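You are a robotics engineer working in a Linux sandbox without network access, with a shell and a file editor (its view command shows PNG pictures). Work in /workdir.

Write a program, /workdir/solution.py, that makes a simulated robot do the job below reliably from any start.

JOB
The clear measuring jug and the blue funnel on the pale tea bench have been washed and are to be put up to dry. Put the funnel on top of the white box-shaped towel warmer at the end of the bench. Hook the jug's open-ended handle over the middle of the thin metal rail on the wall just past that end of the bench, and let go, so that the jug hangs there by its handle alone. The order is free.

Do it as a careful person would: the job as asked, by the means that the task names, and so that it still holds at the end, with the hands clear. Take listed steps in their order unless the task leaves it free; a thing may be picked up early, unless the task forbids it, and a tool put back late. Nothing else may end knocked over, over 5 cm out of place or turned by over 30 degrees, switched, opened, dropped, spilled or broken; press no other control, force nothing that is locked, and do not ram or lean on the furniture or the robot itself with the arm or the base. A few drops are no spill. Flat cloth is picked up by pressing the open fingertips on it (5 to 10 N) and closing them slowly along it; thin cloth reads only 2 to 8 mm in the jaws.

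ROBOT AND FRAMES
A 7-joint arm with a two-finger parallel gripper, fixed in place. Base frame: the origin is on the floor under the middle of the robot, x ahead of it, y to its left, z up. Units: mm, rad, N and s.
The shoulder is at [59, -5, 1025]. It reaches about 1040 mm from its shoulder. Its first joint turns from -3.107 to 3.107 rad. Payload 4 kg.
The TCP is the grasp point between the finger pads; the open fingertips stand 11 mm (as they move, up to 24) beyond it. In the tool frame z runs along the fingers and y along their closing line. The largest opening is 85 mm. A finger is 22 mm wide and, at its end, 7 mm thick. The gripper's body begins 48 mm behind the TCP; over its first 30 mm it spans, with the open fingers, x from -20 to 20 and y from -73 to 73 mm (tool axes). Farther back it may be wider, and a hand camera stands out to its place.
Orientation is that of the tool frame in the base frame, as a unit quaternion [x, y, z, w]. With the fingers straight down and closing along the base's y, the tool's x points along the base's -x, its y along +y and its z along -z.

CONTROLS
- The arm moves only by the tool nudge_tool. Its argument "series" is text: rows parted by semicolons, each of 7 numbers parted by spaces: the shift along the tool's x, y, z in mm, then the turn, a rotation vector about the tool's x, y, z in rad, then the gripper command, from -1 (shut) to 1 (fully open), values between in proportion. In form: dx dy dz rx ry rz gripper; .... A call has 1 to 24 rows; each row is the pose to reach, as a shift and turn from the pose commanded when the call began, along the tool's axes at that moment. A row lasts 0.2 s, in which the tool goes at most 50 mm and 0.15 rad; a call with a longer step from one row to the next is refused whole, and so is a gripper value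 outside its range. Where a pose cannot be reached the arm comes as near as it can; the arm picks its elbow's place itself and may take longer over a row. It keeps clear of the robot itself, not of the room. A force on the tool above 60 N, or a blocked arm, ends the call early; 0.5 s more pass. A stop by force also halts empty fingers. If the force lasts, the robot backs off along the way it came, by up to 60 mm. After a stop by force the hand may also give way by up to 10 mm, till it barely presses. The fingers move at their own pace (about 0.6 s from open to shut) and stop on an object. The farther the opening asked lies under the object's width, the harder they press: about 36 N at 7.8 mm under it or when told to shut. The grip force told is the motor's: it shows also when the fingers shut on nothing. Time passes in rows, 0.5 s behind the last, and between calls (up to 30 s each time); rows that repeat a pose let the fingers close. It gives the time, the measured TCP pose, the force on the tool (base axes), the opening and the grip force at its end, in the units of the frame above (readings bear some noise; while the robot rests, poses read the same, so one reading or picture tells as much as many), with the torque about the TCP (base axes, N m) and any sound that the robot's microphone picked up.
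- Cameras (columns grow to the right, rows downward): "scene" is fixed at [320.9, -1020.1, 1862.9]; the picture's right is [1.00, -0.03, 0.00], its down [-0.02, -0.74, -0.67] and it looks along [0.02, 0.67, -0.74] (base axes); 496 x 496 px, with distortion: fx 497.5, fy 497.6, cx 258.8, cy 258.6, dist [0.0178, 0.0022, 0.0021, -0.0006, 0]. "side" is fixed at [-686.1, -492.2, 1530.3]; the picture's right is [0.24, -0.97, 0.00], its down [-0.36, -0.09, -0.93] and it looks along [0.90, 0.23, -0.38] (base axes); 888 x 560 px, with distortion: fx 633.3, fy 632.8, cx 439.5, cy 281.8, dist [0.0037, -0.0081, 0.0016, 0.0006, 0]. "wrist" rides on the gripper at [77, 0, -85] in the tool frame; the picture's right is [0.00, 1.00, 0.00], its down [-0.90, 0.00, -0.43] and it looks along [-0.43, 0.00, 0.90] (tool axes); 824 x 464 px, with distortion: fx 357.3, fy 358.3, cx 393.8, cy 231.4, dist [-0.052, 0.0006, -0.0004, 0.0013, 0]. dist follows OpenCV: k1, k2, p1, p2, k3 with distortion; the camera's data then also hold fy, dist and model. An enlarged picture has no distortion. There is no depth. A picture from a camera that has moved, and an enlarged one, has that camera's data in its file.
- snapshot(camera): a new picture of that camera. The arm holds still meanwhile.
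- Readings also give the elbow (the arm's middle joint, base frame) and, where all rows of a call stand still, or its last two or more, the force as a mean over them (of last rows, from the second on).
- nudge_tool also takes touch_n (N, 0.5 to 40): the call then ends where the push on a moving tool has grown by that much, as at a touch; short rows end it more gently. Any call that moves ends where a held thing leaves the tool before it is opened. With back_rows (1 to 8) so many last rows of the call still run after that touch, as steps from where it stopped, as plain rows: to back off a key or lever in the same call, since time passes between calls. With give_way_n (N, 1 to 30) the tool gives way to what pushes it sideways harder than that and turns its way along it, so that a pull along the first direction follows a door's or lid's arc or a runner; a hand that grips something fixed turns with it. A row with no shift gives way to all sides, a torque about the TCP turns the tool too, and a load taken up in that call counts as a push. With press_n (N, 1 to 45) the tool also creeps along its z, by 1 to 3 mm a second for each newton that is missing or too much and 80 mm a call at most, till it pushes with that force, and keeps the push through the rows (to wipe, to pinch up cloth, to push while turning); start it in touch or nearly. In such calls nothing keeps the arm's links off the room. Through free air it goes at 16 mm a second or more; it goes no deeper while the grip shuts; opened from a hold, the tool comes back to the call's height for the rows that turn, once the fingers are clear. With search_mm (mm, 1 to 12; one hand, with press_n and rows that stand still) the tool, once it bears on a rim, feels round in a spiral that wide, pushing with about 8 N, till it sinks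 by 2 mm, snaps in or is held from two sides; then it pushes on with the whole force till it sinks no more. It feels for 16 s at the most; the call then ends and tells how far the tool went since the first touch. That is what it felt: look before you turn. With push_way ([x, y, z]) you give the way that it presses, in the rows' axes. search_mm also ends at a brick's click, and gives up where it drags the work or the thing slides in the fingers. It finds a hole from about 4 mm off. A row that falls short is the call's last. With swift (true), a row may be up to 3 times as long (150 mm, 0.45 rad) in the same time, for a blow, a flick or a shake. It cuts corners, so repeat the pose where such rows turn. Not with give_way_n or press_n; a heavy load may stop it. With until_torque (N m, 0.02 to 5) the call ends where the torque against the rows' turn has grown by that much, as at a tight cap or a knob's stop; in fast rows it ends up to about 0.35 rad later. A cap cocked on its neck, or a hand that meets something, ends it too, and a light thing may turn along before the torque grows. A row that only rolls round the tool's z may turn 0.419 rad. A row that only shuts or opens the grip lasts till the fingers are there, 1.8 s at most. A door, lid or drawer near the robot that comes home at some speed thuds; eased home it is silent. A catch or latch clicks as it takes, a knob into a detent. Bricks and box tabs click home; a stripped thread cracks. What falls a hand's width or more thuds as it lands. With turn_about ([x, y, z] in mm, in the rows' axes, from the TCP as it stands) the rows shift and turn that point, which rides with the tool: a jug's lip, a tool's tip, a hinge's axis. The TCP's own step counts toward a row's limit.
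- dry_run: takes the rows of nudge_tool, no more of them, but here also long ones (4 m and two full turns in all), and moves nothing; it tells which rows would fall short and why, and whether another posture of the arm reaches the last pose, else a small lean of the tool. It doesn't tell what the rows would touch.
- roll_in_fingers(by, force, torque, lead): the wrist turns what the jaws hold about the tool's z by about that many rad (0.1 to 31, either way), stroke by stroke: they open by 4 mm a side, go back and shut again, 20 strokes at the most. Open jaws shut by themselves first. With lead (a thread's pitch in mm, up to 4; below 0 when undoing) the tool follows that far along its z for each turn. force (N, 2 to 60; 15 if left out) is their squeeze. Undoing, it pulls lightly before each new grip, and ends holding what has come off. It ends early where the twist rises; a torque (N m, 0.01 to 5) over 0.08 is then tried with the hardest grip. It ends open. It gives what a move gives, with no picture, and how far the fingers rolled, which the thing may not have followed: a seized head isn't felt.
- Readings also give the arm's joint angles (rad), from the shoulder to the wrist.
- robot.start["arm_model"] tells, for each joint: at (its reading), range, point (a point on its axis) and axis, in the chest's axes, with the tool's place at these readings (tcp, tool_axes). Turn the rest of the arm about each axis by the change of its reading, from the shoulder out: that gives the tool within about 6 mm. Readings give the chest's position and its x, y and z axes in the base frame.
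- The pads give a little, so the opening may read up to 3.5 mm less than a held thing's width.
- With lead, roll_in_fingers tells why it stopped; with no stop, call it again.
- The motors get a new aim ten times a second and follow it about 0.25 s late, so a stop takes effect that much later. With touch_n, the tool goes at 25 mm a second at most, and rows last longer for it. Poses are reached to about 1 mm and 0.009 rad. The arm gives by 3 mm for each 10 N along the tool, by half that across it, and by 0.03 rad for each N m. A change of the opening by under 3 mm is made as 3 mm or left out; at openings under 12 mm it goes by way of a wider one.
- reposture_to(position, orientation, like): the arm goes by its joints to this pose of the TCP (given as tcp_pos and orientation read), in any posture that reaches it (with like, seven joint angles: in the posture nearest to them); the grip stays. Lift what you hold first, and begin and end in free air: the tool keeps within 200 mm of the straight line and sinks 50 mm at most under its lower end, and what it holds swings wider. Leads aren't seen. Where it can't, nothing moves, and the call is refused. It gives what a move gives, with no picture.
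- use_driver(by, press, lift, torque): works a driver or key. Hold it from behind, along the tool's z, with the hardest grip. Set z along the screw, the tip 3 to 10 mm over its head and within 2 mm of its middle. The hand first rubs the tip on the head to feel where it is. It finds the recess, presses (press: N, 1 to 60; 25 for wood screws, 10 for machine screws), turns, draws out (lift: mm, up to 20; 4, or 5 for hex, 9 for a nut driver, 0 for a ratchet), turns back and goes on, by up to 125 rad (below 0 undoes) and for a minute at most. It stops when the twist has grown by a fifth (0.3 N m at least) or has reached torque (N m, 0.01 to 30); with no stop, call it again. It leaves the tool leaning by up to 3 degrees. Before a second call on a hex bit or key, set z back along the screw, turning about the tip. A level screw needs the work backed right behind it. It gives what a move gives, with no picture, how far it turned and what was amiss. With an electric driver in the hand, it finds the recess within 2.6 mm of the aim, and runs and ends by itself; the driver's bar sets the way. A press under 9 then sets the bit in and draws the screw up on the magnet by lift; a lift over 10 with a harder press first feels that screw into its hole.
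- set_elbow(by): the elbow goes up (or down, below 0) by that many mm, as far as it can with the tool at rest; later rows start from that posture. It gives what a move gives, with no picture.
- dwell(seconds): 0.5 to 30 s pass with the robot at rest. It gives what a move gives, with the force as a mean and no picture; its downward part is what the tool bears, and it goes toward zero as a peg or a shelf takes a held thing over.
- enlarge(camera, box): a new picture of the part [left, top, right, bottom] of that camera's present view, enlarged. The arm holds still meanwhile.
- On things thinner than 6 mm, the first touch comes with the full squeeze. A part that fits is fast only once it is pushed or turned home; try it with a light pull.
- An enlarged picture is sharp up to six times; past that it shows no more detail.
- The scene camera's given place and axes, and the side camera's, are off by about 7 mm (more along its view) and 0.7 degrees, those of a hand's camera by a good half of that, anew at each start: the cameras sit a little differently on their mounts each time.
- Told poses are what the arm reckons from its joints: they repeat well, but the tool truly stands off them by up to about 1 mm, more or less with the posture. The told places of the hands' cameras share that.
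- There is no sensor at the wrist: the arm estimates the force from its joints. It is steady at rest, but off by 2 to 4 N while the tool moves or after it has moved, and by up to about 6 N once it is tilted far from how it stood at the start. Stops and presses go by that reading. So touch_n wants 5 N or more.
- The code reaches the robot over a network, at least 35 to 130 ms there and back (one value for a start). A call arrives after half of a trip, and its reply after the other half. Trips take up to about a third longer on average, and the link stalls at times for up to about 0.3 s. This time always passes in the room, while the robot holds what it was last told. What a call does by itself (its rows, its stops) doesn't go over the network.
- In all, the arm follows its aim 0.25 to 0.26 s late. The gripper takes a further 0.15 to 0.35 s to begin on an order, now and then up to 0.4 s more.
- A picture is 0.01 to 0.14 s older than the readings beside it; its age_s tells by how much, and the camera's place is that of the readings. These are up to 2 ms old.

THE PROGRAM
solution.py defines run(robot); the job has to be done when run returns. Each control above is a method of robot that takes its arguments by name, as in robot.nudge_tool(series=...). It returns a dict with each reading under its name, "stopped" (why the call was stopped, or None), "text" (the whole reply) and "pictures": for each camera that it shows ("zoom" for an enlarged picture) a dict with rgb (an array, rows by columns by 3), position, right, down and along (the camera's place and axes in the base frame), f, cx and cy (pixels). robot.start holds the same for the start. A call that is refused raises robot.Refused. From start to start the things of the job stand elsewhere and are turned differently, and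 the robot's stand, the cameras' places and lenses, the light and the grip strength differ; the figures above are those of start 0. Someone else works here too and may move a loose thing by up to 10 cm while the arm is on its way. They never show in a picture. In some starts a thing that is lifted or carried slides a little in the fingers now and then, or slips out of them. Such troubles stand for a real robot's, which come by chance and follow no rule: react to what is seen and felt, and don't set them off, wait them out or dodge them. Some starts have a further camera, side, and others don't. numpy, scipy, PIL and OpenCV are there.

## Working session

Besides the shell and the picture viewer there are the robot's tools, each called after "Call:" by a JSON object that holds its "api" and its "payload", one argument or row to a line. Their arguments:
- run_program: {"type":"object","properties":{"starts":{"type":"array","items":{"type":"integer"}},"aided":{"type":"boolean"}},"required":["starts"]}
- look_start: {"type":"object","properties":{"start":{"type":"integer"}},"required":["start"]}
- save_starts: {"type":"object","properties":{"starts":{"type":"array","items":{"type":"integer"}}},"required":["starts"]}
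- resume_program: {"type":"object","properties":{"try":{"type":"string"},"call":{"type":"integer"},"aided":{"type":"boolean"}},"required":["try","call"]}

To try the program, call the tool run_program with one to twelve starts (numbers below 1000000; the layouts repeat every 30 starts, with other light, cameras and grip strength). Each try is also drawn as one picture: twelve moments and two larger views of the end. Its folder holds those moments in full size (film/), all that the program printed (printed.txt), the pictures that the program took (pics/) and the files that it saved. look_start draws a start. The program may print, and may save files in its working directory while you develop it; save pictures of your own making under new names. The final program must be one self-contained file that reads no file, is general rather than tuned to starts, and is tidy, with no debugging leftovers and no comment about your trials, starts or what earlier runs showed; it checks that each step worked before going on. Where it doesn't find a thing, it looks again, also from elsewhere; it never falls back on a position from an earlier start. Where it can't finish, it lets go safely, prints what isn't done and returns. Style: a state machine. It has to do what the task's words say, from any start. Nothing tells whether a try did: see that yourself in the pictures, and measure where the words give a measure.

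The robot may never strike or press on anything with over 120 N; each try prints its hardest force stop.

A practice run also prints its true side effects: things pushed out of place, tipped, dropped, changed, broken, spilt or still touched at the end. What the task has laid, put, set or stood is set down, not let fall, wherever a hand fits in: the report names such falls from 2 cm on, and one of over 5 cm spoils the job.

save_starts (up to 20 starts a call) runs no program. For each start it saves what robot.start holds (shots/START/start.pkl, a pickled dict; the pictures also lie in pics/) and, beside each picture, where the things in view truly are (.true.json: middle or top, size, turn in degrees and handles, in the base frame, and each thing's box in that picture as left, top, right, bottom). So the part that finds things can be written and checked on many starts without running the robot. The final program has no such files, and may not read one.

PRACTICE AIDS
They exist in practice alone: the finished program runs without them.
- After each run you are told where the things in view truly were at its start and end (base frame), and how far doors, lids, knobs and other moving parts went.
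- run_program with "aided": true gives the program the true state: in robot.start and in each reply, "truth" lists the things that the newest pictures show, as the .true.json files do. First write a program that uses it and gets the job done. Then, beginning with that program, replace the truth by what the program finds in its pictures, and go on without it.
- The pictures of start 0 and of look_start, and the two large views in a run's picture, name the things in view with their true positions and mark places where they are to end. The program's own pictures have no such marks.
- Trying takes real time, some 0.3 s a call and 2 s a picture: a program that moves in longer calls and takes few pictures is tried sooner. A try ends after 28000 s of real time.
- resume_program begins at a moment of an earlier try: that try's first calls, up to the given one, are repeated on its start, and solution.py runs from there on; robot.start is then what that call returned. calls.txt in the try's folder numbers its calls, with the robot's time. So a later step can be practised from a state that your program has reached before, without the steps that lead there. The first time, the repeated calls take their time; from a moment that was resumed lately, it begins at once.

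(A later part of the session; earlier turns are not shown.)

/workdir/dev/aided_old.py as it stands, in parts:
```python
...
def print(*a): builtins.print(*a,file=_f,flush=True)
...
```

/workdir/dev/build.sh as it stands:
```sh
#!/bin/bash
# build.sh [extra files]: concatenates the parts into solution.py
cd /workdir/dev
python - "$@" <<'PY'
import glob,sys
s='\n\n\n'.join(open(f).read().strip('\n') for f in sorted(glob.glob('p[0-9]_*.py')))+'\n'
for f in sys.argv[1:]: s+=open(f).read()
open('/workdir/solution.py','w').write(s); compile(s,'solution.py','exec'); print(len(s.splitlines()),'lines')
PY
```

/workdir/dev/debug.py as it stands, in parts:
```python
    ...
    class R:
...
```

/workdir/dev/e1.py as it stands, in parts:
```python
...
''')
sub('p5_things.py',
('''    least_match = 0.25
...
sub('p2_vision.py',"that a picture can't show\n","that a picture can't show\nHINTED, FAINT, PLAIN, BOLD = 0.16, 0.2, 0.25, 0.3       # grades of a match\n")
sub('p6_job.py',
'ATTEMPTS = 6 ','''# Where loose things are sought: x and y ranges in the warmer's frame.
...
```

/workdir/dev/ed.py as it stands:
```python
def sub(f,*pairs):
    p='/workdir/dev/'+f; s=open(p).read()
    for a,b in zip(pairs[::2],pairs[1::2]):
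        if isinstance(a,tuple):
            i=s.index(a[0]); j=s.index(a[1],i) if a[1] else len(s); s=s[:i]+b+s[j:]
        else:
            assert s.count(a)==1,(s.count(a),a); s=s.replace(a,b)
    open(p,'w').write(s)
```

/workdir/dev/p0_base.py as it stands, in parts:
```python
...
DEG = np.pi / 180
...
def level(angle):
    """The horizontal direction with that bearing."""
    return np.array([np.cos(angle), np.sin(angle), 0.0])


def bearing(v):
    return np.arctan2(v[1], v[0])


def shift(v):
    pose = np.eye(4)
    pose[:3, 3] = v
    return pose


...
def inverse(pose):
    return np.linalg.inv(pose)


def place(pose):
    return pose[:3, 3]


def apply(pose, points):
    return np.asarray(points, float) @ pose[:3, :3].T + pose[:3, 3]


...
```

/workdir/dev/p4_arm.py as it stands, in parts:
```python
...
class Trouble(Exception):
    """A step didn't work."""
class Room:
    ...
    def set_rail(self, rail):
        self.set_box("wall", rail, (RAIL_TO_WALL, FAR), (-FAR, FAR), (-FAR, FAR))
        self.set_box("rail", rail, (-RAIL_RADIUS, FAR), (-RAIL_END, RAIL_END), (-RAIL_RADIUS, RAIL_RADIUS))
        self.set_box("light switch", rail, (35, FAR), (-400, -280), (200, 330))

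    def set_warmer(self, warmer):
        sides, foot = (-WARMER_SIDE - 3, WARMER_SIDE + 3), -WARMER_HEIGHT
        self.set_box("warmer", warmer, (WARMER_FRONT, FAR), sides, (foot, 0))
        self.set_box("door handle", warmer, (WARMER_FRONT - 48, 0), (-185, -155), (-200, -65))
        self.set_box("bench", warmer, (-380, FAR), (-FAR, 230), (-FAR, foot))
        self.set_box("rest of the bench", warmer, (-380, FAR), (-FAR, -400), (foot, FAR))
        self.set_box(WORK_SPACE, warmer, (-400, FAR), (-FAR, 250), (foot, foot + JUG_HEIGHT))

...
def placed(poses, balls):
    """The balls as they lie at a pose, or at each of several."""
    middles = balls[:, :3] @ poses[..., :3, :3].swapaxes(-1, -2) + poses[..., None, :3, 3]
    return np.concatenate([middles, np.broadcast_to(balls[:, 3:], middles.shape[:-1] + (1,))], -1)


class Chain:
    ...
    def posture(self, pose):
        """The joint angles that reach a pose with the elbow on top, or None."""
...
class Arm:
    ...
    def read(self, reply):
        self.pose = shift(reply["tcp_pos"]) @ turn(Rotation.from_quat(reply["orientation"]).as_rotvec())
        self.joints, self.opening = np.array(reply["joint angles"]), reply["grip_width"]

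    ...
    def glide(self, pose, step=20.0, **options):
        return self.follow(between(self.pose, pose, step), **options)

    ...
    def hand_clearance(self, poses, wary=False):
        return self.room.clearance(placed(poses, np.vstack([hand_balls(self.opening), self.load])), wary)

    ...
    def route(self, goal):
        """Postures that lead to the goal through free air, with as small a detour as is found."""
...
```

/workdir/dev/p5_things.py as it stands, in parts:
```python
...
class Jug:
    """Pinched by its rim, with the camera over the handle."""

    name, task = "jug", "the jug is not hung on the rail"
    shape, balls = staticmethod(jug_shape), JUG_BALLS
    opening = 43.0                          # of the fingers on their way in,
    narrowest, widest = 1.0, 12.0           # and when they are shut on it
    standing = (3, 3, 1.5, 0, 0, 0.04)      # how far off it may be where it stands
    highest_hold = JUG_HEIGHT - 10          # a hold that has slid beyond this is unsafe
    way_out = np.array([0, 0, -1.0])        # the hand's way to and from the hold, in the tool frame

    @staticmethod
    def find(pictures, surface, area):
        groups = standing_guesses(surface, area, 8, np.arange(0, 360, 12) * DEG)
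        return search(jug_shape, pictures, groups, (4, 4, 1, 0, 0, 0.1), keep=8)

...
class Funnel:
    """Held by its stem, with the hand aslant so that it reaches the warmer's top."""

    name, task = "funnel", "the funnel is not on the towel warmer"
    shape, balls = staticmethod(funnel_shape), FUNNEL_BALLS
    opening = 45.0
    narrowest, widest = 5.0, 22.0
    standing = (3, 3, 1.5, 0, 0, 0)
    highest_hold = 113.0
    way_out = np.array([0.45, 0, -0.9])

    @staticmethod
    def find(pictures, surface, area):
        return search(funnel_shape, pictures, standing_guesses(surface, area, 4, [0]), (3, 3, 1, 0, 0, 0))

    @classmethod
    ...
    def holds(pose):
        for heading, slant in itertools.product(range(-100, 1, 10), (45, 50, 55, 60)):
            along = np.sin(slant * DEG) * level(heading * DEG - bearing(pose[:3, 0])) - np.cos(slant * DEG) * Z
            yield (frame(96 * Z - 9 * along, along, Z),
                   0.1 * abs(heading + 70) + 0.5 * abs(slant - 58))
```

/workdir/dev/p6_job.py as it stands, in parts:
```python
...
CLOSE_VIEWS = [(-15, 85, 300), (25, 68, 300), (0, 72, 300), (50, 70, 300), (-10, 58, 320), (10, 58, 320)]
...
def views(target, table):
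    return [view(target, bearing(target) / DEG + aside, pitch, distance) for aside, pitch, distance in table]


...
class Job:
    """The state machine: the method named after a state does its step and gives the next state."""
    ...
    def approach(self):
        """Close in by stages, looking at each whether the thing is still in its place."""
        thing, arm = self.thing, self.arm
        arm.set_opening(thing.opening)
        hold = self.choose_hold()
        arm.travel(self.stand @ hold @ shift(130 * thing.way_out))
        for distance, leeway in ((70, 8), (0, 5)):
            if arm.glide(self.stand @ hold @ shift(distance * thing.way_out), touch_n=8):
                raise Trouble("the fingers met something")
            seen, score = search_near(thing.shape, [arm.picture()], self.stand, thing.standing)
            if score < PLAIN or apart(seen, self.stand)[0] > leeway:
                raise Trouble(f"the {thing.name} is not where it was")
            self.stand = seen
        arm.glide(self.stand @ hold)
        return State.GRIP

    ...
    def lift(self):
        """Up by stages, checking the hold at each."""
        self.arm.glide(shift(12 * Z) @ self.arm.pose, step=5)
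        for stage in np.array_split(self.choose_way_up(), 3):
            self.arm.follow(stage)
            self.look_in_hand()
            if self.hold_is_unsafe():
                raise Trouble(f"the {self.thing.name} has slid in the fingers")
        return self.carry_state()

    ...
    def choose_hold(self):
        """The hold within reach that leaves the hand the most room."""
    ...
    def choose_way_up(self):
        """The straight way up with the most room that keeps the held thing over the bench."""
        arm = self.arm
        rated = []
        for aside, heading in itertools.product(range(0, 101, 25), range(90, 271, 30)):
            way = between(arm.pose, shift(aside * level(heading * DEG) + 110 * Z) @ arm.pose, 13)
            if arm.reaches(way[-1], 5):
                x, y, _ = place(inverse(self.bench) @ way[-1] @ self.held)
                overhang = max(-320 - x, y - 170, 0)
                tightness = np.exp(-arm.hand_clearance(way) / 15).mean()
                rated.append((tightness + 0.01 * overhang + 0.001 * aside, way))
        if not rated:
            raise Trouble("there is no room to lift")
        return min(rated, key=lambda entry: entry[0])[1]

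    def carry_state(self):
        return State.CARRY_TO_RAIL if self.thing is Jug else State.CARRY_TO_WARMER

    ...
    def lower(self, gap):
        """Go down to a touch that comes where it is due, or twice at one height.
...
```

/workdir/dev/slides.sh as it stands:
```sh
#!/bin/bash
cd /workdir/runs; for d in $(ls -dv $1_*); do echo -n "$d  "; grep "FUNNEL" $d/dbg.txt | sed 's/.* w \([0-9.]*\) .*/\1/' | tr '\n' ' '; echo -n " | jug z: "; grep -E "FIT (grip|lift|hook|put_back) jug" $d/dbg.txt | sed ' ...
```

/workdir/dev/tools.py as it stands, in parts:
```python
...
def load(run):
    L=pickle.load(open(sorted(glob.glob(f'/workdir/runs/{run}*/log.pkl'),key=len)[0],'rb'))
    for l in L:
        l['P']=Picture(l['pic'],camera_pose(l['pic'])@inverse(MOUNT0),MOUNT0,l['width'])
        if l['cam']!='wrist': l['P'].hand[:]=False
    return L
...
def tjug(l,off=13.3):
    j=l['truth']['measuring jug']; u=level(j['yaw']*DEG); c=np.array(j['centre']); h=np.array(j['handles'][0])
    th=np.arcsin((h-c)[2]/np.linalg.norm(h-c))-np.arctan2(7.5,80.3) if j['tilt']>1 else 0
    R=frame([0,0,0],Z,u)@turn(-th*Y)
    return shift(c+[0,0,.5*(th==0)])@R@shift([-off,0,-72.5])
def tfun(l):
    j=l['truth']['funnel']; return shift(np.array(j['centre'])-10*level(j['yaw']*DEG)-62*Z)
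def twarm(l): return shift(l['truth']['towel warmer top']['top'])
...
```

```bash
cd /workdir/dev; ./slides.sh 016; cd ../runs; for s in 27 32; do echo == $s; awk '/STATE next_thing/{n++} n>=2' 016_start$s/dbg.txt | grep -E "FIT|TROUBLE|PIC" | sed "s/('jug.*('nel/(/; s/in tool \[[^]]*\]//" | cut -c1-170; done;  awk '/STATE grip/{n++} n>=2' 016_start25/dbg.txt | head -16 | cut -c1-170
```

```text
016_start4  17.6 17.6 17.6 17.6 16.7 16.7  | jug z: 123 125 127 128 131 133 135 134  ref 1
016_start24  17.6 17.6 17.6 17.6 17.6 17.6  | jug z: 124 126 127 125 124 124 123 126  ref 0
016_start25  17.6 17.6 17.6 17.6 17.6 17.6  | jug z: 125 123 123 123 128 128 129 127  ref 0
016_start26  17.6 16.5 16.5 16.5 16.0 16.0  | jug z: 123 123 123 123 128 128 129 129  ref 0
016_start27  17.7 17.7 17.7 17.7 17.7 17.7  | jug z: 123 126 124 126 126 124 124 123  ref 0
016_start28  17.6 17.6 17.6 17.6 17.6 17.6  | jug z: 126 123 123 125 123 123 122 125  ref 0
016_start29  17.6 17.6 17.6 17.6 17.6 17.6  | jug z: 124 124 123 124 124 124 126 126  ref 0
016_start30  18.0 18.0 18.0 18.0 18.0 18.0  | jug z: 123 123 122 123 131 125 125 123  ref 0
016_start31  17.6 17.6 17.6 17.6 17.6 17.6  | jug z: 123 124 124 124 124 125 125 126  ref 1
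016_start32  17.6 17.6 17.6 17.6 17.2 17.2  | jug z: 126 124 126 124 124 124 125 132  ref 0
== 27
    PIC 24 (', [280.0, -621.0, 862.0], -132.0, 0)
    PIC 25 (', [280.0, -621.0, 862.0], -132.0, 0)
  FIT locate funnel_shape search 0.64/0.73 [ 289.6 -613.3  801.8] yaw 0.1 lean 0.0  centre err [-2.9 -0.2 -2.3] 1.4s
    PIC 26 (', [280.0, -621.0, 862.0], -132.0, 0)
    PIC 27 (', [280.0, -621.0, 862.0], -132.0, 0)
  FIT locate funnel_shape search_near 0.73/0.71 [ 289.2 -614.3  800.8] yaw 0.1 lean 0.0  centre err [-2.5  0.8 -1.3] 1.3s
    PIC 28 (', [280.0, -621.0, 862.0], -132.0, 0)
  FIT approach funnel_shape search_near 0.54 [ 287.2 -611.9  805.7] yaw 0.1 lean 0.0  centre err [-0.6 -1.6 -6.2] 0.8s
    PIC 29 (', [280.0, -621.0, 862.0], -132.0, 0)
  FIT approach funnel_shape search_near 0.37 [ 288.2 -615.4  799. ] yaw 0.1 lean 0.0  centre err [-1.5  1.8  0.5] 0.8s
TROUBLE approach the funnel is not where it was
    PIC 30 (', [280.0, -621.0, 862.0], -132.0, 0)
    PIC 31 (', [280.0, -621.0, 862.0], -132.0, 0)
  FIT locate funnel_shape search 0.64/0.73 [ 289.1 -613.3  801.5] yaw 0.1 lean 0.0  centre err [-2.4 -0.2 -2. ] 1.4s
    PIC 32 (', [280.0, -621.0, 862.0], -132.0, 0)
    PIC 33 (', [280.0, -621.0, 862.0], -132.0, 0)
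  FIT locate funnel_shape search_near 0.72/0.71 [ 289.3 -614.3  799.5] yaw 0.1 lean 0.0  centre err [-2.6  0.7 -0. ] 1.5s
    PIC 34 (', [280.0, -621.0, 862.0], -132.0, 0)
  FIT approach funnel_shape search_near 0.52 [ 287.4 -612.   805.2] yaw 0.1 lean 0.0  centre err [-0.7 -1.6 -5.7] 0.8s
    PIC 35 (', [280.0, -621.0, 862.0], -132.0, 0)
  FIT approach funnel_shape search_near 0.38 [ 287.8 -614.6  799.4] yaw 0.1 lean 0.0  centre err [-1.1  1.   0.1] 0.8s
TROUBLE approach the funnel is not where it was
    PIC 36 (', [280.0, -621.0, 862.0], -132.0, 0)
    PIC 37 (', [280.0, -621.0, 862.0], -132.0, 0)
  FIT locate funnel_shape search 0.64/0.73 [ 289.3 -613.3  802. ] yaw 0.1 lean 0.0  centre err [-2.6 -0.2 -2.5] 1.3s
    PIC 38 (', [280.0, -621.0, 862.0], -132.0, 0)
    PIC 39 (', [280.0, -621.0, 862.0], -132.0, 0)
  FIT locate funnel_shape search_near 0.72/0.71 [ 289.6 -614.5  800.6] yaw 0.1 lean 0.0  centre err [-2.9  1.  -1.1] 1.6s
    PIC 40 (', [280.0, -621.0, 862.0], -132.0, 0)
  FIT approach funnel_shape search_near 0.53 [ 287.4 -612.2  805.5] yaw 0.1 lean 0.0  centre err [-0.7 -1.3 -6. ] 0.6s
    PIC 41 (', [280.0, -621.0, 862.0], -132.0, 0)
  FIT approach funnel_shape search_near 0.38 [ 287.3 -613.4  802.9] yaw 0.1 lean 0.0  centre err [-0.7 -0.2 -3.4] 0.6s
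    PIC 42 (', [281.0, -622.0, 863.0], -132.0, 0)
    PIC 43 (', [272.0, -621.0, 911.0], -133.0, 0)
    PIC 44 (', [263.0, -621.0, 948.0], -133.0, 0)
    PIC 45 (', [256.0, -622.0, 986.0], -133.0, 0)
    PIC 46 (', [540.0, -570.0, 1251.0], -112.0, 0)
    PIC 47 (', [539.0, -570.0, 1203.0], -112.0, 0)
    PIC 48 (', [540.0, -570.0, 1202.0], -112.0, 0)
    PIC 49 (', [540.0, -570.0, 1202.0], -112.0, 0)
  FIT check funnel_shape search 0.65/0.72 [ 545.2 -558.4 1143.7] yaw 0.1 lean 0.0  centre err [-1.5 -2.4 -4.2] 1.1s
== 32
    PIC 24 (', [221.0, -693.0, 862.0], 12.0, 0)
    PIC 25 (', [221.0, -693.0, 862.0], 12.0, 0)
  FIT locate funnel_shape search 0.70/0.81 [ 211.7 -695.6  801.4] yaw 0.1 lean 0.0  centre err [-0.5  0.5 -1.9] 1.2s
    PIC 26 (', [221.0, -693.0, 862.0], 12.0, 0)
    PIC 27 (', [221.0, -693.0, 862.0], 12.0, 0)
  FIT locate funnel_shape search_near 0.76/0.70 [ 212.1 -696.8  798. ] yaw 0.1 lean 0.0  centre err [-0.8  1.7  1.5] 1.6s
    PIC 28 (', [221.0, -693.0, 862.0], 12.0, 0)
  FIT approach funnel_shape search_near 0.53 [ 211.5 -697.   799.3] yaw 0.1 lean 0.0  centre err [-0.3  2.   0.2] 0.7s
    PIC 29 (', [221.0, -693.0, 862.0], 12.0, 0)
  FIT approach funnel_shape search_near 0.38 [ 210.2 -694.5  804.1] yaw 0.1 lean 0.0  centre err [ 1.  -0.6 -4.6] 0.9s
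TROUBLE approach the funnel is not where it was
    PIC 30 (', [221.0, -693.0, 862.0], 12.0, 0)
    PIC 31 (', [221.0, -693.0, 862.0], 12.0, 0)
  FIT locate funnel_shape search 0.70/0.80 [ 212.2 -696.1  800.6] yaw 0.1 lean 0.0  centre err [-1.   1.  -1.1] 1.2s
    PIC 32 (', [221.0, -693.0, 862.0], 12.0, 0)
    PIC 33 (', [221.0, -693.0, 862.0], 12.0, 0)
  FIT locate funnel_shape search_near 0.77/0.73 [ 212.  -696.3  799.3] yaw 0.1 lean 0.0  centre err [-0.8  1.2  0.2] 1.3s
    PIC 34 (', [221.0, -693.0, 862.0], 12.0, 0)
  FIT approach funnel_shape search_near 0.53 [ 211.4 -697.   799.5] yaw 0.1 lean 0.0  centre err [-0.2  1.9 -0. ] 0.9s
    PIC 35 (', [221.0, -693.0, 862.0], 12.0, 0)
  FIT approach funnel_shape search_near 0.38 [ 210.  -694.5  804. ] yaw 0.1 lean 0.0  centre err [ 1.2 -0.6 -4.5] 0.9s
TROUBLE approach the funnel is not where it was
    PIC 36 (', [221.0, -693.0, 862.0], 12.0, 0)
    PIC 37 (', [221.0, -693.0, 862.0], 12.0, 0)
  FIT locate funnel_shape search 0.70/0.80 [ 211.9 -696.1  800.9] yaw 0.1 lean 0.0  centre err [-0.7  1.  -1.4] 0.9s
    PIC 38 (', [221.0, -693.0, 862.0], 12.0, 0)
    PIC 39 (', [221.0, -693.0, 862.0], 12.0, 0)
  FIT locate funnel_shape search_near 0.78/0.72 [ 212.2 -696.6  798.8] yaw 0.1 lean 0.0  centre err [-0.9  1.5  0.7] 1.4s
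    PIC 40 (', [221.0, -693.0, 862.0], 12.0, 0)
  FIT approach funnel_shape search_near 0.52 [ 211.6 -696.8  800.3] yaw 0.1 lean 0.0  centre err [-0.4  1.7 -0.8] 1.3s
    PIC 41 (', [221.0, -693.0, 862.0], 12.0, 0)
  FIT approach funnel_shape search_near 0.38 [ 210.2 -694.7  804.1] yaw 0.1 lean 0.0  centre err [ 1.  -0.4 -4.6] 0.9s
    PIC 42 (', [220.0, -693.0, 863.0], 12.0, 0)
    PIC 43 (', [211.0, -693.0, 911.0], 12.0, 0)
    PIC 44 (', [203.0, -693.0, 948.0], 12.0, 0)
    PIC 45 (', [195.0, -693.0, 985.0], 12.0, 0)
    PIC 46 (', [500.0, -556.0, 1250.0], 28.0, 1)
    PIC 47 (', [500.0, -556.0, 1202.0], 28.0, 0)
    PIC 48 (', [500.0, -556.0, 1202.0], 28.0, 0)
    PIC 49 (', [494.0, -629.0, 1202.0], 28.0, 0)
  FIT check funnel_shape search 0.03/0.77 [ 484.8 -632.8 1142.9] yaw 0.1 lean 0.0  centre err [ 0.3 -0.9 -3.4] 1.0s
    PIC 50 (', [494.0, -629.0, 1202.0], 28.0, 0)
  FIT check funnel_shape search 0.77/0.60 [ 485.2 -633.1 1142.5] yaw 0.1 lean 0.0  centre err [-0.1 -0.5 -3. ] 0.7s
STATE grip 184.3
    nudge 185.8 [275.7, -708.2, 902.8] [-1.63, 0.95, -0.06, 1.37, -1.42, 0.83, 2.14] w 17.6 F [0.0, -2.7, 2.0]  
    PIC 30 ('jug', [600.0, 149.0, 997.0], 2.0, 38) ('nel', [280.0, -704.0, 863.0], 110.0, 0)
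  FUNNEL in tool [-34.2  -6.   21.2] tilt 0 w 17.6 [800.0, 926.0]
STATE lift 185.8
    nudge 187.1 [274.8, -708.4, 914.7] [-1.63, 0.93, -0.05, 1.36, -1.4, 0.84, 2.1] w 17.6 F [-0.9, -1.6, 1.0]  
    nudge 188.6 [241.9, -708.3, 951.4] [-1.67, 0.88, -0.02, 1.34, -1.33, 0.92, 2.02] w 17.6 F [0.7, -0.2, 1.0]  
    PIC 31 ('jug', [600.0, 149.0, 997.0], 2.0, 38) ('nel', [246.0, -705.0, 912.0], 109.0, 1)
  FUNNEL in tool [-34.   -5.   21.1] tilt 1 w 17.6 [848.0, 975.0]
    nudge 190.1 [208.0, -708.6, 988.2] [-1.71, 0.83, 0.01, 1.29, -1.26, 1.0, 1.93] w 17.6 F [0.2, -0.5, 0.1]  
    PIC 32 ('jug', [600.0, 149.0, 997.0], 2.0, 38) ('nel', [212.0, -705.0, 948.0], 109.0, 1)
  FUNNEL in tool [-34.2  -5.2  21.1] tilt 1 w 17.6 [885.0, 1012.0]
    nudge 191.6 [174.3, -708.1, 1024.7] [-1.76, 0.8, 0.04, 1.23, -1.21, 1.09, 1.86] w 17.6 F [0.0, 0.1, 1.9]  
    PIC 33 ('jug', [600.0, 149.0, 997.0], 2.0, 38) ('nel', [179.0, -704.0, 985.0], 109.0, 1)
  FUNNEL in tool [-33.8  -6.   21.1] tilt 1 w 17.6 [922.0, 1048.0]
STATE carry_to_warmer 191.6
```

```bash
cd /workdir/dev && cat > e2.py <<'E'
from ed import sub
sub('p6_job.py',
'''        self.arm.glide(shift(12 * Z) @ self.arm.pose, step=5)
        for stage in np.array_split(self.choose_way_up(), 3):
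''','''        way = self.choose_way_up()
        # Should it have to go back, then to a spot with free air above it.
        self.stand = shift((place(way[1]) - place(self.arm.pose)) * (1, 1, 0)) @ self.stand
        for stage in np.array_split(way, 3):
''',
'+ 110 * Z) @ arm.pose, 13)','+ 120 * Z) @ arm.pose, 12)',
'range(0, 101, 25)','range(0, 126, 25)',
'< 170\n','< 190\n',
'self.stand, thing.standing)','self.stand,\n                                      thing.standing * (1, 1, 0, 0, 0, 1))')
sub('p5_things.py','standing = (3, 3, 1.5, 0, 0, 0.04)      #','standing = np.array([3, 3, 1.5, 0, 0, 0.04])    #','standing = (3, 3, 1.5, 0, 0, 0)','standing = np.array([3, 3, 1.5, 0, 0, 0])')
E
cp p*.py bak/ && (python e2.py || cp bak/p*.py .) && ./build.sh debug.py
cat > t16.py <<'E'
from tools import *
import json
class Fake:
    class Refused(Exception): pass
rng=np.random.default_rng(int(sys.argv[1])); N=0; bad=0
def go(J,pose):
    g=J.arm.chain.posture(pose)
    if g is None: raise Trouble('unreach')
    r=J.arm.route(g); J.arm.joints=g; J.arm.pose=pose; return len(r)
def put(J,pose): J.arm.joints=J.arm.chain.posture(pose); J.arm.pose=pose
t0=time.time()
while time.time()-t0<400:
    s=rng.integers(30); R=Fake(); R.start=pickle.load(open('/workdir/shots/%d/start.pkl'%s,'rb'))
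    T={}
    for f in glob.glob('/workdir/shots/%d/pics/*.true.json'%s): T.update({t['name']:t for t in json.load(open(f))})
    l=dict(truth=T); W=twarm(l); P={Jug:tjug(l),Funnel:tfun(l)}
    th=(Jug,Funnel)[rng.integers(2)]; P[th]=shift(rng.uniform(60,100)*level(rng.uniform(0,7)))@P[th]
    rel=place(P[th])-place(W); b=placed(P[th],th.balls)
    if rel[0]<-340 or rel[1]>190 or rel[1]<-290 or (b[:,0]+b[:,3]).max()-place(W)[0]>(-160 if th is Jug else -146): continue
    if th is Jug:
        f=placed(P[Funnel],Funnel.balls)
        if (np.linalg.norm(b[:,None,:3]-f[:,:3],axis=2)-b[:,3:]-f[:,3]).min()<-3: continue
    J=Job(R); J.rail=shift(place(W)+(132,710,-66)); J.warmer=W; J.bench=W@shift(-340*Z); J.room.set_rail(J.rail); J.room.set_warmer(W)
    J.room.things={t.name:placed(P[t],t.balls) for t in ((Jug,Funnel) if th is Jug else (Funnel,))}
    J.thing=th; J.stand=P[th]; N+=1; st='views'
    try:
        V=list(filter(J.arm.reaches,views(apply(J.stand,60*Z),CLOSE_VIEWS)))
        if len(V)<2: raise Trouble('%d views'%len(V))
        put(J,V[0]); go(J,V[1]); J.arm.opening=th.opening; st='hold'
        hold=J.choose_hold(); go(J,J.stand@hold@shift(130*th.way_out)); put(J,J.stand@hold)
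        J.room.things.pop(th.name); J.held=inverse(hold); J.arm.opening=5 if th is Jug else 17; J.arm.load=placed(J.held,th.balls); st='lift'
        c0=J.arm.hand_clearance(J.arm.pose); way=J.choose_way_up(); c=J.arm.hand_clearance(way)
        if c.min()<min(c0,0)-1: print('tight',s,th.name,rel,c0.round(),c.round())
        put(J,way[-1]); st='carry'; J.arm.travel=lambda p:go(J,p)
        getattr(J,J.carry_state().name.lower())()
    except Trouble as t: bad+=1; print(s,th.name,place(W),rel,'yaw %.0f'%(bearing(J.stand[:3,0])/DEG),st,t,flush=True)
print(N,bad)
E
export OMP_NUM_THREADS=1; (python t16.py 1 > /tmp/a.txt &  python t16.py 2 > /tmp/b.txt; wait); tail -30 /tmp/a.txt /tmp/b.txt 2>/dev/null || (tail -n 30 /tmp/a.txt; tail -n 30 /tmp/b.txt)
```

```text
1204 linesTraceback (most recent call last):
  File "/workdir/dev/t16.py", line 15, in <module>
    for f in glob.glob('/workdir/shots/%d/pics/*.true.json'%s): T.update({t['name']:t for t in json.load(open(f))})
                                                                          ~^^^^^^^^
TypeError: string indices must be integers, not 'str'
Traceback (most recent call last):
  File "/workdir/dev/t16.py", line 15, in <module>
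    for f in glob.glob('/workdir/shots/%d/pics/*.true.json'%s): T.update({t['name']:t for t in json.load(open(f))})
                                                                          ~^^^^^^^^
TypeError: string indices must be integers, not 'str'
```

```bash
cd /workdir/dev && sed -i "s/for t in json.load(open(f))}/for t in json.load(open(f))['things']}/; s/<400/<240/" t16.py; export OMP_NUM_THREADS=1; (python t16.py 1 > /tmp/a.txt &  python t16.py 2 > /tmp/b.txt; wait); tail -n 25 /tmp/a.txt; tail -n 1 /tmp/b.txt; cat /tmp/a.txt /tmp/b.txt | sed 's/\[.*\]//; s/yaw [-0-9]*//; s/[0-9]* //' | sort | uniq -c
```

```text
201 0
234 1
      1 0
      1 1
      1 funnel   hold the hand can't get at the funnel
```

```bash
cat /tmp/b.txt; cd /workdir/dev; cat > t17.py <<'E'
exec(open('t16.py').read().split('t0=time')[0])
R=Fake(); R.start=pickle.load(open('/workdir/shots/0/start.pkl','rb'))
for W in (shift((442,-510,1140)),shift((542,-510,1140)),shift((542,-610,1140)),shift((442,-610,1140))):
  print(place(W))
  for x in (-206,-230,-260,-300,-350):
    o=''
    for y in range(-310,221,30):
        J=Job(R); J.rail=shift(place(W)+(132,710,-66)); J.warmer=W; J.bench=W@shift(-340*Z); J.room.set_rail(J.rail); J.room.set_warmer(W)
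        J.thing=Funnel; J.stand=J.bench@shift((x,y,0)); J.arm.opening=45
        try: J.choose_hold(); o+='.'
        except Trouble: o+='X'
    print(x,o)
E
python t17.py 1
```

```text
6 funnel [ 542. -610. 1140.] [-210.47 -206.33 -340.  ] yaw 0 hold the hand can't get at the funnel
234 1
[ 442. -510. 1140.]
-206 ...XX.............
-230 ..................
-260 ..................
-300 ..................
-350 ..................
[ 542. -510. 1140.]
-206 ...X..............
-230 ..................
-260 ..................
-300 ..................
-350 ..................
[ 542. -610. 1140.]
-206 .XXXX.............
-230 ..................
-260 ..................
-300 ..................
-350 ..................
[ 442. -610. 1140.]
-206 .XXXX.............
-230 ..................
-260 ..................
-300 ..................
-350 ..................
```

```bash
cd /workdir/dev; python - <<'E'
from ed import sub
sub('p5_things.py','range(-100, 1, 10), (45, 50, 55, 60))','range(-100, 1, 10), (35, 45, 50, 55, 60, 70, 80))','0.5 * abs(slant - 58))','0.1 * (slant - 56) ** 2)')
E
python t17.py 1 | grep -v -- '-[23][0-9]0 \.\.\.\.\.\.\.\.\.\.\.\.\.\.\.\.\.\.'
```

```text
Still running in the background as job /tmp/bash_jobs.1000/4e16557f58e2 (pid 4437).
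```

```bash
cat /tmp/bash_jobs.1000/4e16557f58e2/stdout
```

```text
[ 442. -510. 1140.]
-206 ..................
[ 542. -510. 1140.]
-206 ..................
[ 542. -610. 1140.]
-206 ..................
[ 442. -610. 1140.]
-206 ..................
```

```bash
cd /workdir/dev; python - <<'E'
import pickle
for s in (2,3,5,7,9,25,6): 
    st=pickle.load(open('/workdir/shots/%d/start.pkl'%s,'rb')); print(s,st['tcp_pos'], st['pictures']['wrist']['f'])
E
cat > x_force.py <<'E'


def _tweak(job, robot, S, out):
    import pickle
    n = next(s for s in (2, 3, 5, 7, 9, 25, 6) if abs(pickle.load(open('/workdir/shots/%d/start.pkl' % s, 'rb'))['pictures']['wrist']['f'] - robot.start['pictures']['wrist']['f']) < 1e-3)
E
```

```text
2 [371.2, -43.5, 1129.1] 357.3
3 [372.4, -32.9, 1129.2] 357.3
5 [491.1, -88.7, 1129.5] 357.3
7 [372.5, -31.2, 1129.4] 357.3
9 [371.2, -41.5, 1129.3] 357.3
25 [371.7, -36.4, 1128.8] 357.3
6 [370.4, -47.8, 1129.1] 357.3
```

```bash
cd /workdir/dev; cat > x_force.py <<'E'


def _tweak(job, robot, S, out):
    ys = {2: -43.5, 3: -32.9, 5: -88.7, 7: -31.2, 9: -41.5, 25: -36.4, 6: -47.8}
    n = min(ys, key=lambda s: abs(ys[s] - robot.start['tcp_pos'][1]))
    def slant(v):
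        h = Funnel.holds
        Funnel.holds = staticmethod(lambda pose: [(p, c) for p, c in h(pose) if abs(np.arccos(-p[2, 2]) / DEG - v) < 1])
    def once(name, things, after=False):
        g = getattr(job, name); left = list(things)
        def f(*a):
            if job.thing in left:
                left.remove(job.thing)
                if after: g(*a)
                raise Trouble('forced')
            return g(*a)
        setattr(job, name, f)
    print('case', n)
    if n == 2: slant(80)
    if n == 3: slant(70)
    if n == 5: slant(35)
    if n == 25: once('hold_is_unsafe', [Jug, Funnel])
    if n == 7: once('lower', [Jug, Funnel], True)
    if n == 9: once('lower', [Jug] * 6 + [Funnel] * 6)
    if n == 6: once('carry_state', [Jug, Funnel])
E
./build.sh debug.py x_force.py
```

```text
1229 lines
```

Call:
{"api": "run_program", "payload": {
  "starts": [2,3,5,25,7,9,6],
  "aided": true
}}

```text
start 2: the program ran to its end; ended at 269 s after 117 calls; force stops 0; side effects: none; picture: runs/017_start2/film.png
truly, at the start (base frame, mm): funnel middle [221.0, -693.0, 862.0], turned 12.0 degrees; towel warmer top top [492.0, -560.0, 1140.0], turned -90.0 degrees; measuring jug middle [163.0, -469.0, 872.0], turned -88.0 degrees; cloth rail bar top [624.0, 150.0, 1083.0], turned -90.0 degrees; light switch rocker middle [676.0, -190.0, 1343.0], turned to 7.0 degrees (shut -7.0, open 7.0)
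truly, at the end (base frame, mm): funnel middle [490.0, -546.0, 1202.0], turned 54.0 degrees; towel warmer top top [492.0, -560.0, 1140.0], turned -90.0 degrees; measuring jug middle [600.0, 149.0, 997.0], turned 3.0 degrees; cloth rail bar top [624.0, 150.0, 1083.0], turned -90.0 degrees; towel warmer door middle [337.0, -561.0, 999.0], turned to -0.0 degrees (shut 0.0, open 110.0); light switch rocker middle [676.0, -190.0, 1343.0], turned to 7.0 degrees (shut -7.0, open 7.0)
truly, parts that move: light switch rocker turns from -7 (shut) to 7 (open) degrees: 7 at the start, 7 to 7 on the way, 7 at the end; towel warmer door turns from 0 (shut) to 110 (open) degrees: 0 at the start, 0 to 0 on the way, -0 at the end; towel warmer switch turns from -7 (shut) to 7 (open) degrees: -7 at the start, -7 to -7 on the way, -7 at the end; towel chest top drawer slides from 0 (shut) to 370 (open) mm: 0 at the start, 0 to 0 on the way, 0 at the end
case 2
LOCATE: the jug was not seen
The jug hangs on the rail and the funnel is on the warmer.

start 3: the program ran to its end; ended at 264 s after 124 calls; force stops 0; side effects: none; picture: runs/017_start3/film.png
truly, at the start (base frame, mm): funnel middle [260.0, -676.0, 862.0], turned 20.0 degrees; towel warmer top top [492.0, -560.0, 1140.0], turned -90.0 degrees; measuring jug middle [203.0, -426.0, 872.0], turned 51.0 degrees; cloth rail bar top [624.0, 150.0, 1083.0], turned -90.0 degrees; light switch rocker middle [676.0, -190.0, 1343.0], turned to 7.0 degrees (shut -7.0, open 7.0)
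truly, at the end (base frame, mm): funnel middle [499.0, -556.0, 1202.0], turned 27.0 degrees; towel warmer top top [492.0, -560.0, 1140.0], turned -90.0 degrees; measuring jug middle [600.0, 150.0, 997.0], turned 1.0 degrees; cloth rail bar top [624.0, 150.0, 1083.0], turned -90.0 degrees; towel warmer door middle [337.0, -561.0, 999.0], turned to -0.0 degrees (shut 0.0, open 110.0); light switch rocker middle [676.0, -190.0, 1343.0], turned to 7.0 degrees (shut -7.0, open 7.0)
truly, parts that move: light switch rocker turns from -7 (shut) to 7 (open) degrees: 7 at the start, 7 to 7 on the way, 7 at the end; towel warmer door turns from 0 (shut) to 110 (open) degrees: 0 at the start, 0 to 0 on the way, -0 at the end; towel warmer switch turns from -7 (shut) to 7 (open) degrees: -7 at the start, -7 to -7 on the way, -7 at the end; towel chest top drawer slides from 0 (shut) to 370 (open) mm: 0 at the start, 0 to 0 on the way, 0 at the end
case 3
FIND_WARMER: the towel warmer was not seen
The jug hangs on the rail and the funnel is on the warmer.

start 5: the program ran to its end; ended at 474 s after 229 calls; force stops 0; side effects: none; picture: runs/017_start5/film.png
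truly, at the start (base frame, mm): funnel middle [214.0, -770.0, 862.0], turned 84.0 degrees; towel warmer top top [492.0, -610.0, 1140.0], turned -90.0 degrees; measuring jug middle [239.0, -499.0, 872.0], turned 23.0 degrees; cloth rail bar top [624.0, 100.0, 1083.0], turned -90.0 degrees; light switch rocker middle [676.0, -240.0, 1343.0], turned to 7.0 degrees (shut -7.0, open 7.0)
truly, at the end (base frame, mm): funnel middle [222.0, -672.0, 862.0], turned 76.0 degrees; towel warmer top top [492.0, -610.0, 1140.0], turned -90.0 degrees; measuring jug middle [600.0, 101.0, 997.0], turned -3.0 degrees; cloth rail bar top [624.0, 100.0, 1083.0], turned -90.0 degrees; towel warmer door middle [337.0, -611.0, 999.0], turned to -0.0 degrees (shut 0.0, open 110.0); towel warmer switch middle [338.0, -760.0, 834.0], turned to -7.0 degrees (shut -7.0, open 7.0); white guest towel middle [224.0, -960.0, 812.0], its own corners [[278.0, -1022.0, 803.0], [281.0, -1017.0, 809.0], [303.0, -1003.0, 807.0], [279.0, -1024.0, 819.0]], 29% lying open; towel chest top drawer middle [315.0, -690.0, 646.0], slid to 0.0 (shut 0.0, open 370.0)
truly, parts that move: light switch rocker turns from -7 (shut) to 7 (open) degrees: 7 at the start, 7 to 7 on the way, 7 at the end; towel warmer door turns from 0 (shut) to 110 (open) degrees: -0 at the start, -0 to -0 on the way, -0 at the end; towel warmer switch turns from -7 (shut) to 7 (open) degrees: -7 at the start, -7 to -7 on the way, -7 at the end; towel chest top drawer slides from 0 (shut) to 370 (open) mm: 0 at the start, 0 to 0 on the way, 0 at the end
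case 5
APPROACH: the funnel is not where it was
CARRY_TO_WARMER: the place to set it down is out of reach
CARRY_TO_WARMER: the place to set it down is out of reach
CARRY_TO_WARMER: the place to set it down is out of reach
CARRY_TO_WARMER: the place to set it down is out of reach
CARRY_TO_WARMER: the place to set it down is out of reach
Not done: the funnel is not on the towel warmer

start 25: the program ran to its end; ended at 340 s after 155 calls; force stops 0; side effects: none; picture: runs/017_start25/film.png
truly, at the start (base frame, mm): funnel middle [280.0, -705.0, 862.0], turned 110.0 degrees; towel warmer top top [492.0, -560.0, 1140.0], turned -90.0 degrees; measuring jug middle [214.0, -468.0, 872.0], turned -153.0 degrees; cloth rail bar top [624.0, 150.0, 1083.0], turned -90.0 degrees; light switch rocker middle [676.0, -190.0, 1343.0], turned to 7.0 degrees (shut -7.0, open 7.0)
truly, at the end (base frame, mm): funnel middle [490.0, -548.0, 1202.0], turned 84.0 degrees; towel warmer top top [492.0, -560.0, 1140.0], turned -90.0 degrees; measuring jug middle [600.0, 150.0, 997.0], turned 0.0 degrees; cloth rail bar top [624.0, 150.0, 1083.0], turned -90.0 degrees; towel warmer door middle [337.0, -561.0, 999.0], turned to 0.0 degrees (shut 0.0, open 110.0); light switch rocker middle [676.0, -190.0, 1343.0], turned to 7.0 degrees (shut -7.0, open 7.0)
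truly, parts that move: light switch rocker turns from -7 (shut) to 7 (open) degrees: 7 at the start, 7 to 7 on the way, 7 at the end; towel warmer door turns from 0 (shut) to 110 (open) degrees: 0 at the start, 0 to 0 on the way, 0 at the end; towel warmer switch turns from -7 (shut) to 7 (open) degrees: -7 at the start, -7 to -7 on the way, -7 at the end; towel chest top drawer slides from 0 (shut) to 370 (open) mm: 0 at the start, 0 to 0 on the way, 0 at the end
case 25
LIFT: forced
LIFT: forced
The jug hangs on the rail and the funnel is on the warmer.

start 7: the program ran to its end; ended at 297 s after 129 calls; force stops 0; side effects: none; picture: runs/017_start7/film.png
truly, at the start (base frame, mm): funnel middle [203.0, -675.0, 862.0], turned -156.0 degrees; towel warmer top top [492.0, -560.0, 1140.0], turned -90.0 degrees; measuring jug middle [207.0, -390.0, 872.0], turned 24.0 degrees; cloth rail bar top [624.0, 150.0, 1083.0], turned -90.0 degrees; light switch rocker middle [676.0, -190.0, 1343.0], turned to 7.0 degrees (shut -7.0, open 7.0)
truly, at the end (base frame, mm): funnel middle [484.0, -563.0, 1202.0], turned -149.0 degrees; towel warmer top top [492.0, -560.0, 1140.0], turned -90.0 degrees; measuring jug middle [600.0, 150.0, 997.0], turned -1.0 degrees; cloth rail bar top [624.0, 150.0, 1083.0], turned -90.0 degrees; towel warmer door middle [337.0, -561.0, 999.0], turned to 0.0 degrees (shut 0.0, open 110.0); light switch rocker middle [676.0, -190.0, 1343.0], turned to 7.0 degrees (shut -7.0, open 7.0)
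truly, parts that move: light switch rocker turns from -7 (shut) to 7 (open) degrees: 7 at the start, 7 to 7 on the way, 7 at the end; towel warmer door turns from 0 (shut) to 110 (open) degrees: 0 at the start, 0 to 0 on the way, 0 at the end; towel warmer switch turns from -7 (shut) to 7 (open) degrees: -7 at the start, -7 to -7 on the way, -7 at the end; towel chest top drawer slides from 0 (shut) to 370 (open) mm: 0 at the start, 0 to 0 on the way, 0 at the end
case 7
HOOK: forced
SET_DOWN: forced
The jug hangs on the rail and the funnel is on the warmer.

start 9: the program ran to its end; ended at 386 s after 171 calls; force stops 0; side effects: funnel on the floor; funnel was dropped, not set down; picture: runs/017_start9/film.png
truly, at the start (base frame, mm): funnel middle [216.0, -723.0, 862.0], turned 46.0 degrees; towel warmer top top [492.0, -560.0, 1140.0], turned -90.0 degrees; measuring jug middle [209.0, -445.0, 872.0], turned -170.0 degrees; cloth rail bar top [624.0, 150.0, 1083.0], turned -90.0 degrees; light switch rocker middle [676.0, -190.0, 1343.0], turned to 7.0 degrees (shut -7.0, open 7.0)
truly, at the end (base frame, mm): funnel middle [-121.0, -421.0, 24.0], turned 177.0 degrees; towel warmer top top [492.0, -560.0, 1140.0], turned -90.0 degrees; measuring jug middle [206.0, -447.0, 872.0], turned -163.0 degrees; cloth rail bar top [624.0, 150.0, 1083.0], turned -90.0 degrees; towel warmer door middle [337.0, -561.0, 999.0], turned to -0.0 degrees (shut 0.0, open 110.0)
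truly, parts that move: light switch rocker turns from -7 (shut) to 7 (open) degrees: 7 at the start, 7 to 7 on the way, 7 at the end; towel warmer door turns from 0 (shut) to 110 (open) degrees: 0 at the start, 0 to 0 on the way, -0 at the end; towel warmer switch turns from -7 (shut) to 7 (open) degrees: -7 at the start, -7 to -7 on the way, -7 at the end; towel chest top drawer slides from 0 (shut) to 370 (open) mm: 0 at the start, 0 to 0 on the way, 0 at the end; kettle lid turns from 0 (shut) to 82 (open) degrees: -0 at the start, -0 to -0 on the way, -0 at the end
case 9
HOOK: forced
HOOK: forced
HOOK: forced
HOOK: forced
HOOK: forced
HOOK: forced
PUT_BACK: the arm was blocked; the commanded pose is now the measured one
SET_DOWN: forced
SET_DOWN: forced
SET_DOWN: forced
SET_DOWN: forced
SET_DOWN: forced
SET_DOWN: forced
PUT_BACK: the arm was blocked; the commanded pose is now the measured one
PUT_BACK: the arm was blocked; the commanded pose is now the measured one
RECOVER: the arm fell short
RECOVER: the arm fell short
Not done: the jug is not hung on the rail; the funnel is not on the towel warmer

start 6: the program ran to its end; ended at 383 s after 177 calls; force stops 0; side effects: none; picture: runs/017_start6/film.png
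truly, at the start (base frame, mm): funnel middle [277.0, -772.0, 862.0], turned 65.0 degrees; towel warmer top top [542.0, -610.0, 1140.0], turned -90.0 degrees; measuring jug middle [270.0, -514.0, 872.0], turned -54.0 degrees; cloth rail bar top [674.0, 100.0, 1083.0], turned -90.0 degrees
truly, at the end (base frame, mm): funnel middle [546.0, -601.0, 1202.0], turned 63.0 degrees; towel warmer top top [542.0, -610.0, 1140.0], turned -90.0 degrees; measuring jug middle [650.0, 100.0, 997.0], turned 0.0 degrees; cloth rail bar top [674.0, 100.0, 1083.0], turned -90.0 degrees; towel warmer door middle [387.0, -611.0, 999.0], turned to 0.0 degrees (shut 0.0, open 110.0); light switch rocker middle [726.0, -240.0, 1343.0], turned to 7.0 degrees (shut -7.0, open 7.0)
truly, parts that move: light switch rocker turns from -7 (shut) to 7 (open) degrees: 7 at the start, 7 to 7 on the way, 7 at the end; towel warmer door turns from 0 (shut) to 110 (open) degrees: 0 at the start, 0 to 0 on the way, 0 at the end; towel warmer switch turns from -7 (shut) to 7 (open) degrees: -7 at the start, -7 to -7 on the way, -7 at the end; towel chest top drawer slides from 0 (shut) to 370 (open) mm: 0 at the start, 0 to 0 on the way, 0 at the end
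case 6
LOCATE: the jug was not seen
LIFT: forced
LIFT: forced
The jug hangs on the rail and the funnel is on the warmer.
```

```bash
cd /workdir/runs; grep -n -B5 -A12 "STATE put_back" 017_start9/dbg.txt | sed "s/in tool \[[^]]*\]//" | cut -c1-190; grep -E "FIT find_warmer" 017_start3/dbg.txt | sed "s/in tool \[[^]]*\]//"
```

```text
166-TROUBLE hook forced
167-STATE recover 256.0
168-    nudge 259.0 [539.8, 95.1, 1117.3] [0.18, 0.26, 0.01, 1.35, -0.04, 1.32, -0.15] w 5.2 F [0.5, 0.3, -2.9]  
169-    nudge 262.2 [520.5, 96.1, 1179.9] [0.19, 0.18, 0.0, 1.26, -0.02, 1.43, -0.17] w 5.2 F [-0.1, -0.9, -3.0]  
170-    nudge 266.6 [423.5, 96.4, 1163.2] [0.22, -0.05, -0.04, 1.57, -0.01, 1.35, -0.24] w 5.2 F [0.4, 0.3, -2.2]  
171:STATE put_back 266.6
172-    repos 269.6 [423.0, -185.9, 1067.7] [-0.48, 0.12, -0.0, 1.68, -0.0, 1.18, -1.01] w 5.2 F [-0.5, -0.2, -3.6]  dq 0.02
173-    repos 271.9 [310.0, -254.5, 1003.0] [-0.96, 0.2, -0.06, 1.79, -0.13, 1.21, -1.4] w 4.8 F [-2.7, 0.2, -2.0] the arm was blocked; the commanded pose is now the measured one dq 0.38
174-TROUBLE put_back the arm was blocked; the commanded pose is now the measured one
175-STATE recover 271.9
176:STATE put_back 271.9
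177-    repos 273.8 [208.5, -387.1, 970.1] [-1.21, 0.28, -0.01, 1.79, 0.01, 1.0, -1.78] w 4.3 F [-0.6, -0.9, -4.2]  dq 0.01
178-    PIC 36 ('jug', [197.0, -449.0, 921.0], -163.0, 10) ('nel', [216.0, -723.0, 862.0], 46.0, 0)
179-  FIT put_back jug_shape search_near 0.40 [ 198.5 -447.6  848.5] yaw -164.6 lean 9.6  handle err [ 0.4  3.1 -1.2] 0.4s
180-    nudge 276.3 [209.1, -387.3, 943.0] [-1.36, 0.32, -0.04, 1.84, -0.19, 0.92, -1.54] w 4.3 F [1.8, -1.7, -4.3]  
181-    nudge 279.2 [209.5, -387.4, 925.6] [-1.36, 0.35, -0.04, 1.87, -0.2, 0.87, -1.53] w 4.3 F [-0.1, -0.8, -1.5] stopped in row 12: the force on the tool changed by as much as was ask 
182-    PIC 37 ('jug', [206.0, -447.0, 872.0], -163.0, 0) ('nel', [216.0, -723.0, 862.0], 46.0, 0)
183-  FIT put_back jug_shape search_near 0.37 [ 218.9 -442.1  800.7] yaw -164.2 lean 0.3  handle err [-0.5  4.  -0.9] 0.4s
184-    nudge 281.7 [209.5, -387.4, 925.6] [-1.36, 0.35, -0.04, 1.87, -0.2, 0.87, -1.53] w 42.8 F [-0.1, -0.9, -1.6]  
185-    nudge 284.3 [190.3, -384.7, 1034.0] [-1.37, 0.21, 0.01, 1.68, -0.18, 1.21, -1.54] w 42.8 F [0.6, -2.0, -2.9]  
186-STATE next_thing 284.3
187-STATE locate 284.3
188-    nudge 286.1 [190.6, -384.8, 1034.1] [-1.37, 0.21, 0.01, 1.68, -0.18, 1.21, -1.54] w 85.3 F [0.5, -2.0, -2.9]  
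--
277-  FUNNEL  tilt 0 w 18.1 [1192.0, 1318.0]
278-    nudge 370.6 [487.7, -552.0, 1260.9] [-0.89, 0.28, 0.04, 1.34, -0.05, 0.48, 0.05] w 18.1 F [-0.3, -1.6, 0.3]  
279-TROUBLE set_down forced
280-STATE recover 370.6
281-    nudge 372.4 [486.3, -552.8, 1291.1] [-0.9, 0.28, 0.04, 1.25, -0.06, 0.56, 0.06] w 18.1 F [0.2, -0.5, -1.8]  
282:STATE put_back 372.4
283-    repos 374.5 [408.8, -634.0, 1315.8] [-1.05, 0.27, 0.02, 1.38, 0.02, 0.2, 0.09] w 18.1 F [-0.3, -0.2, -1.9]  dq 0.02
284-    repos 376.4 [297.5, -740.5, 1220.7] [-1.29, 0.48, -0.04, 1.59, -0.0, -0.42, -0.01] w 18.3 F [1.0, -2.0, 8.8] the arm was blocked; the commanded pose is now the measured one dq 0.21
285-TROUBLE put_back the arm was blocked; the commanded pose is now the measured one
286-STATE recover 376.4
287:STATE put_back 376.4
288-    repos 377.7 [233.0, -748.7, 1038.8] [-1.42, 0.65, -0.09, 1.71, 0.03, -0.47, -0.1] w 0.0 F [3.9, -3.1, -16.3] the arm was blocked; the commanded pose is now the measured one dq 0.10
289-TROUBLE put_back the arm was blocked; the commanded pose is now the measured one
290-STATE recover 377.7
291-    nudge 380.3 [227.0, -765.7, 1154.5] [-1.43, 0.62, -0.09, 1.7, 0.04, -0.73, -0.1] w 44.8 F [-0.1, -1.1, 0.5]  
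292-TROUBLE recover the arm fell short
293-STATE recover 380.3
294-    nudge 382.9 [202.2, -669.5, 1213.0] [-1.47, 0.33, -0.09, 1.94, 0.09, -0.68, -0.13] w 44.8 F [-0.3, -2.5, -0.1]  
295-TROUBLE recover the arm fell short
296-STATE recover 382.9
297-    nudge 385.5 [172.9, -576.0, 1264.4] [-1.52, 0.04, -0.09, 2.12, 0.21, -0.58, -0.26] w 44.8 F [0.4, 0.1, -0.3]  
298-STATE next_thing 385.5
  FIT find_warmer warmer_shape search 0.47/0.34 [ 523.6 -540.7 1051.9] yaw -0.1 lean 0.0  err [ 31.6  19.3 -88.1] 2.0s
  FIT find_warmer warmer_shape search_near 0.08/0.24 [ 520.9 -552.  1063.1] yaw -0.2 lean 0.0  err [ 28.9   8.  -76.9] 1.7s
  FIT find_warmer warmer_shape search_near 0.27/0.05 [ 520.6 -517.6 1055. ] yaw -0.3 lean 0.0  err [ 28.6  42.4 -85. ] 1.1s
  FIT find_warmer warmer_shape search_near 0.12/0.27 [ 532.  -535.9 1080.8] yaw -0.3 lean 0.0  err [ 40.   24.1 -59.2] 1.0s
  FIT find_warmer warmer_shape search 0.60/0.24 [ 493.1 -559.8 1139.2] yaw 0.0 lean 0.0  err [ 1.1  0.2 -0.8] 2.1s
  FIT find_warmer warmer_shape search_near 0.49/0.65 [ 492.1 -561.  1142.1] yaw -0.1 lean 0.0  err [ 0.1 -1.   2.1] 1.5s
```

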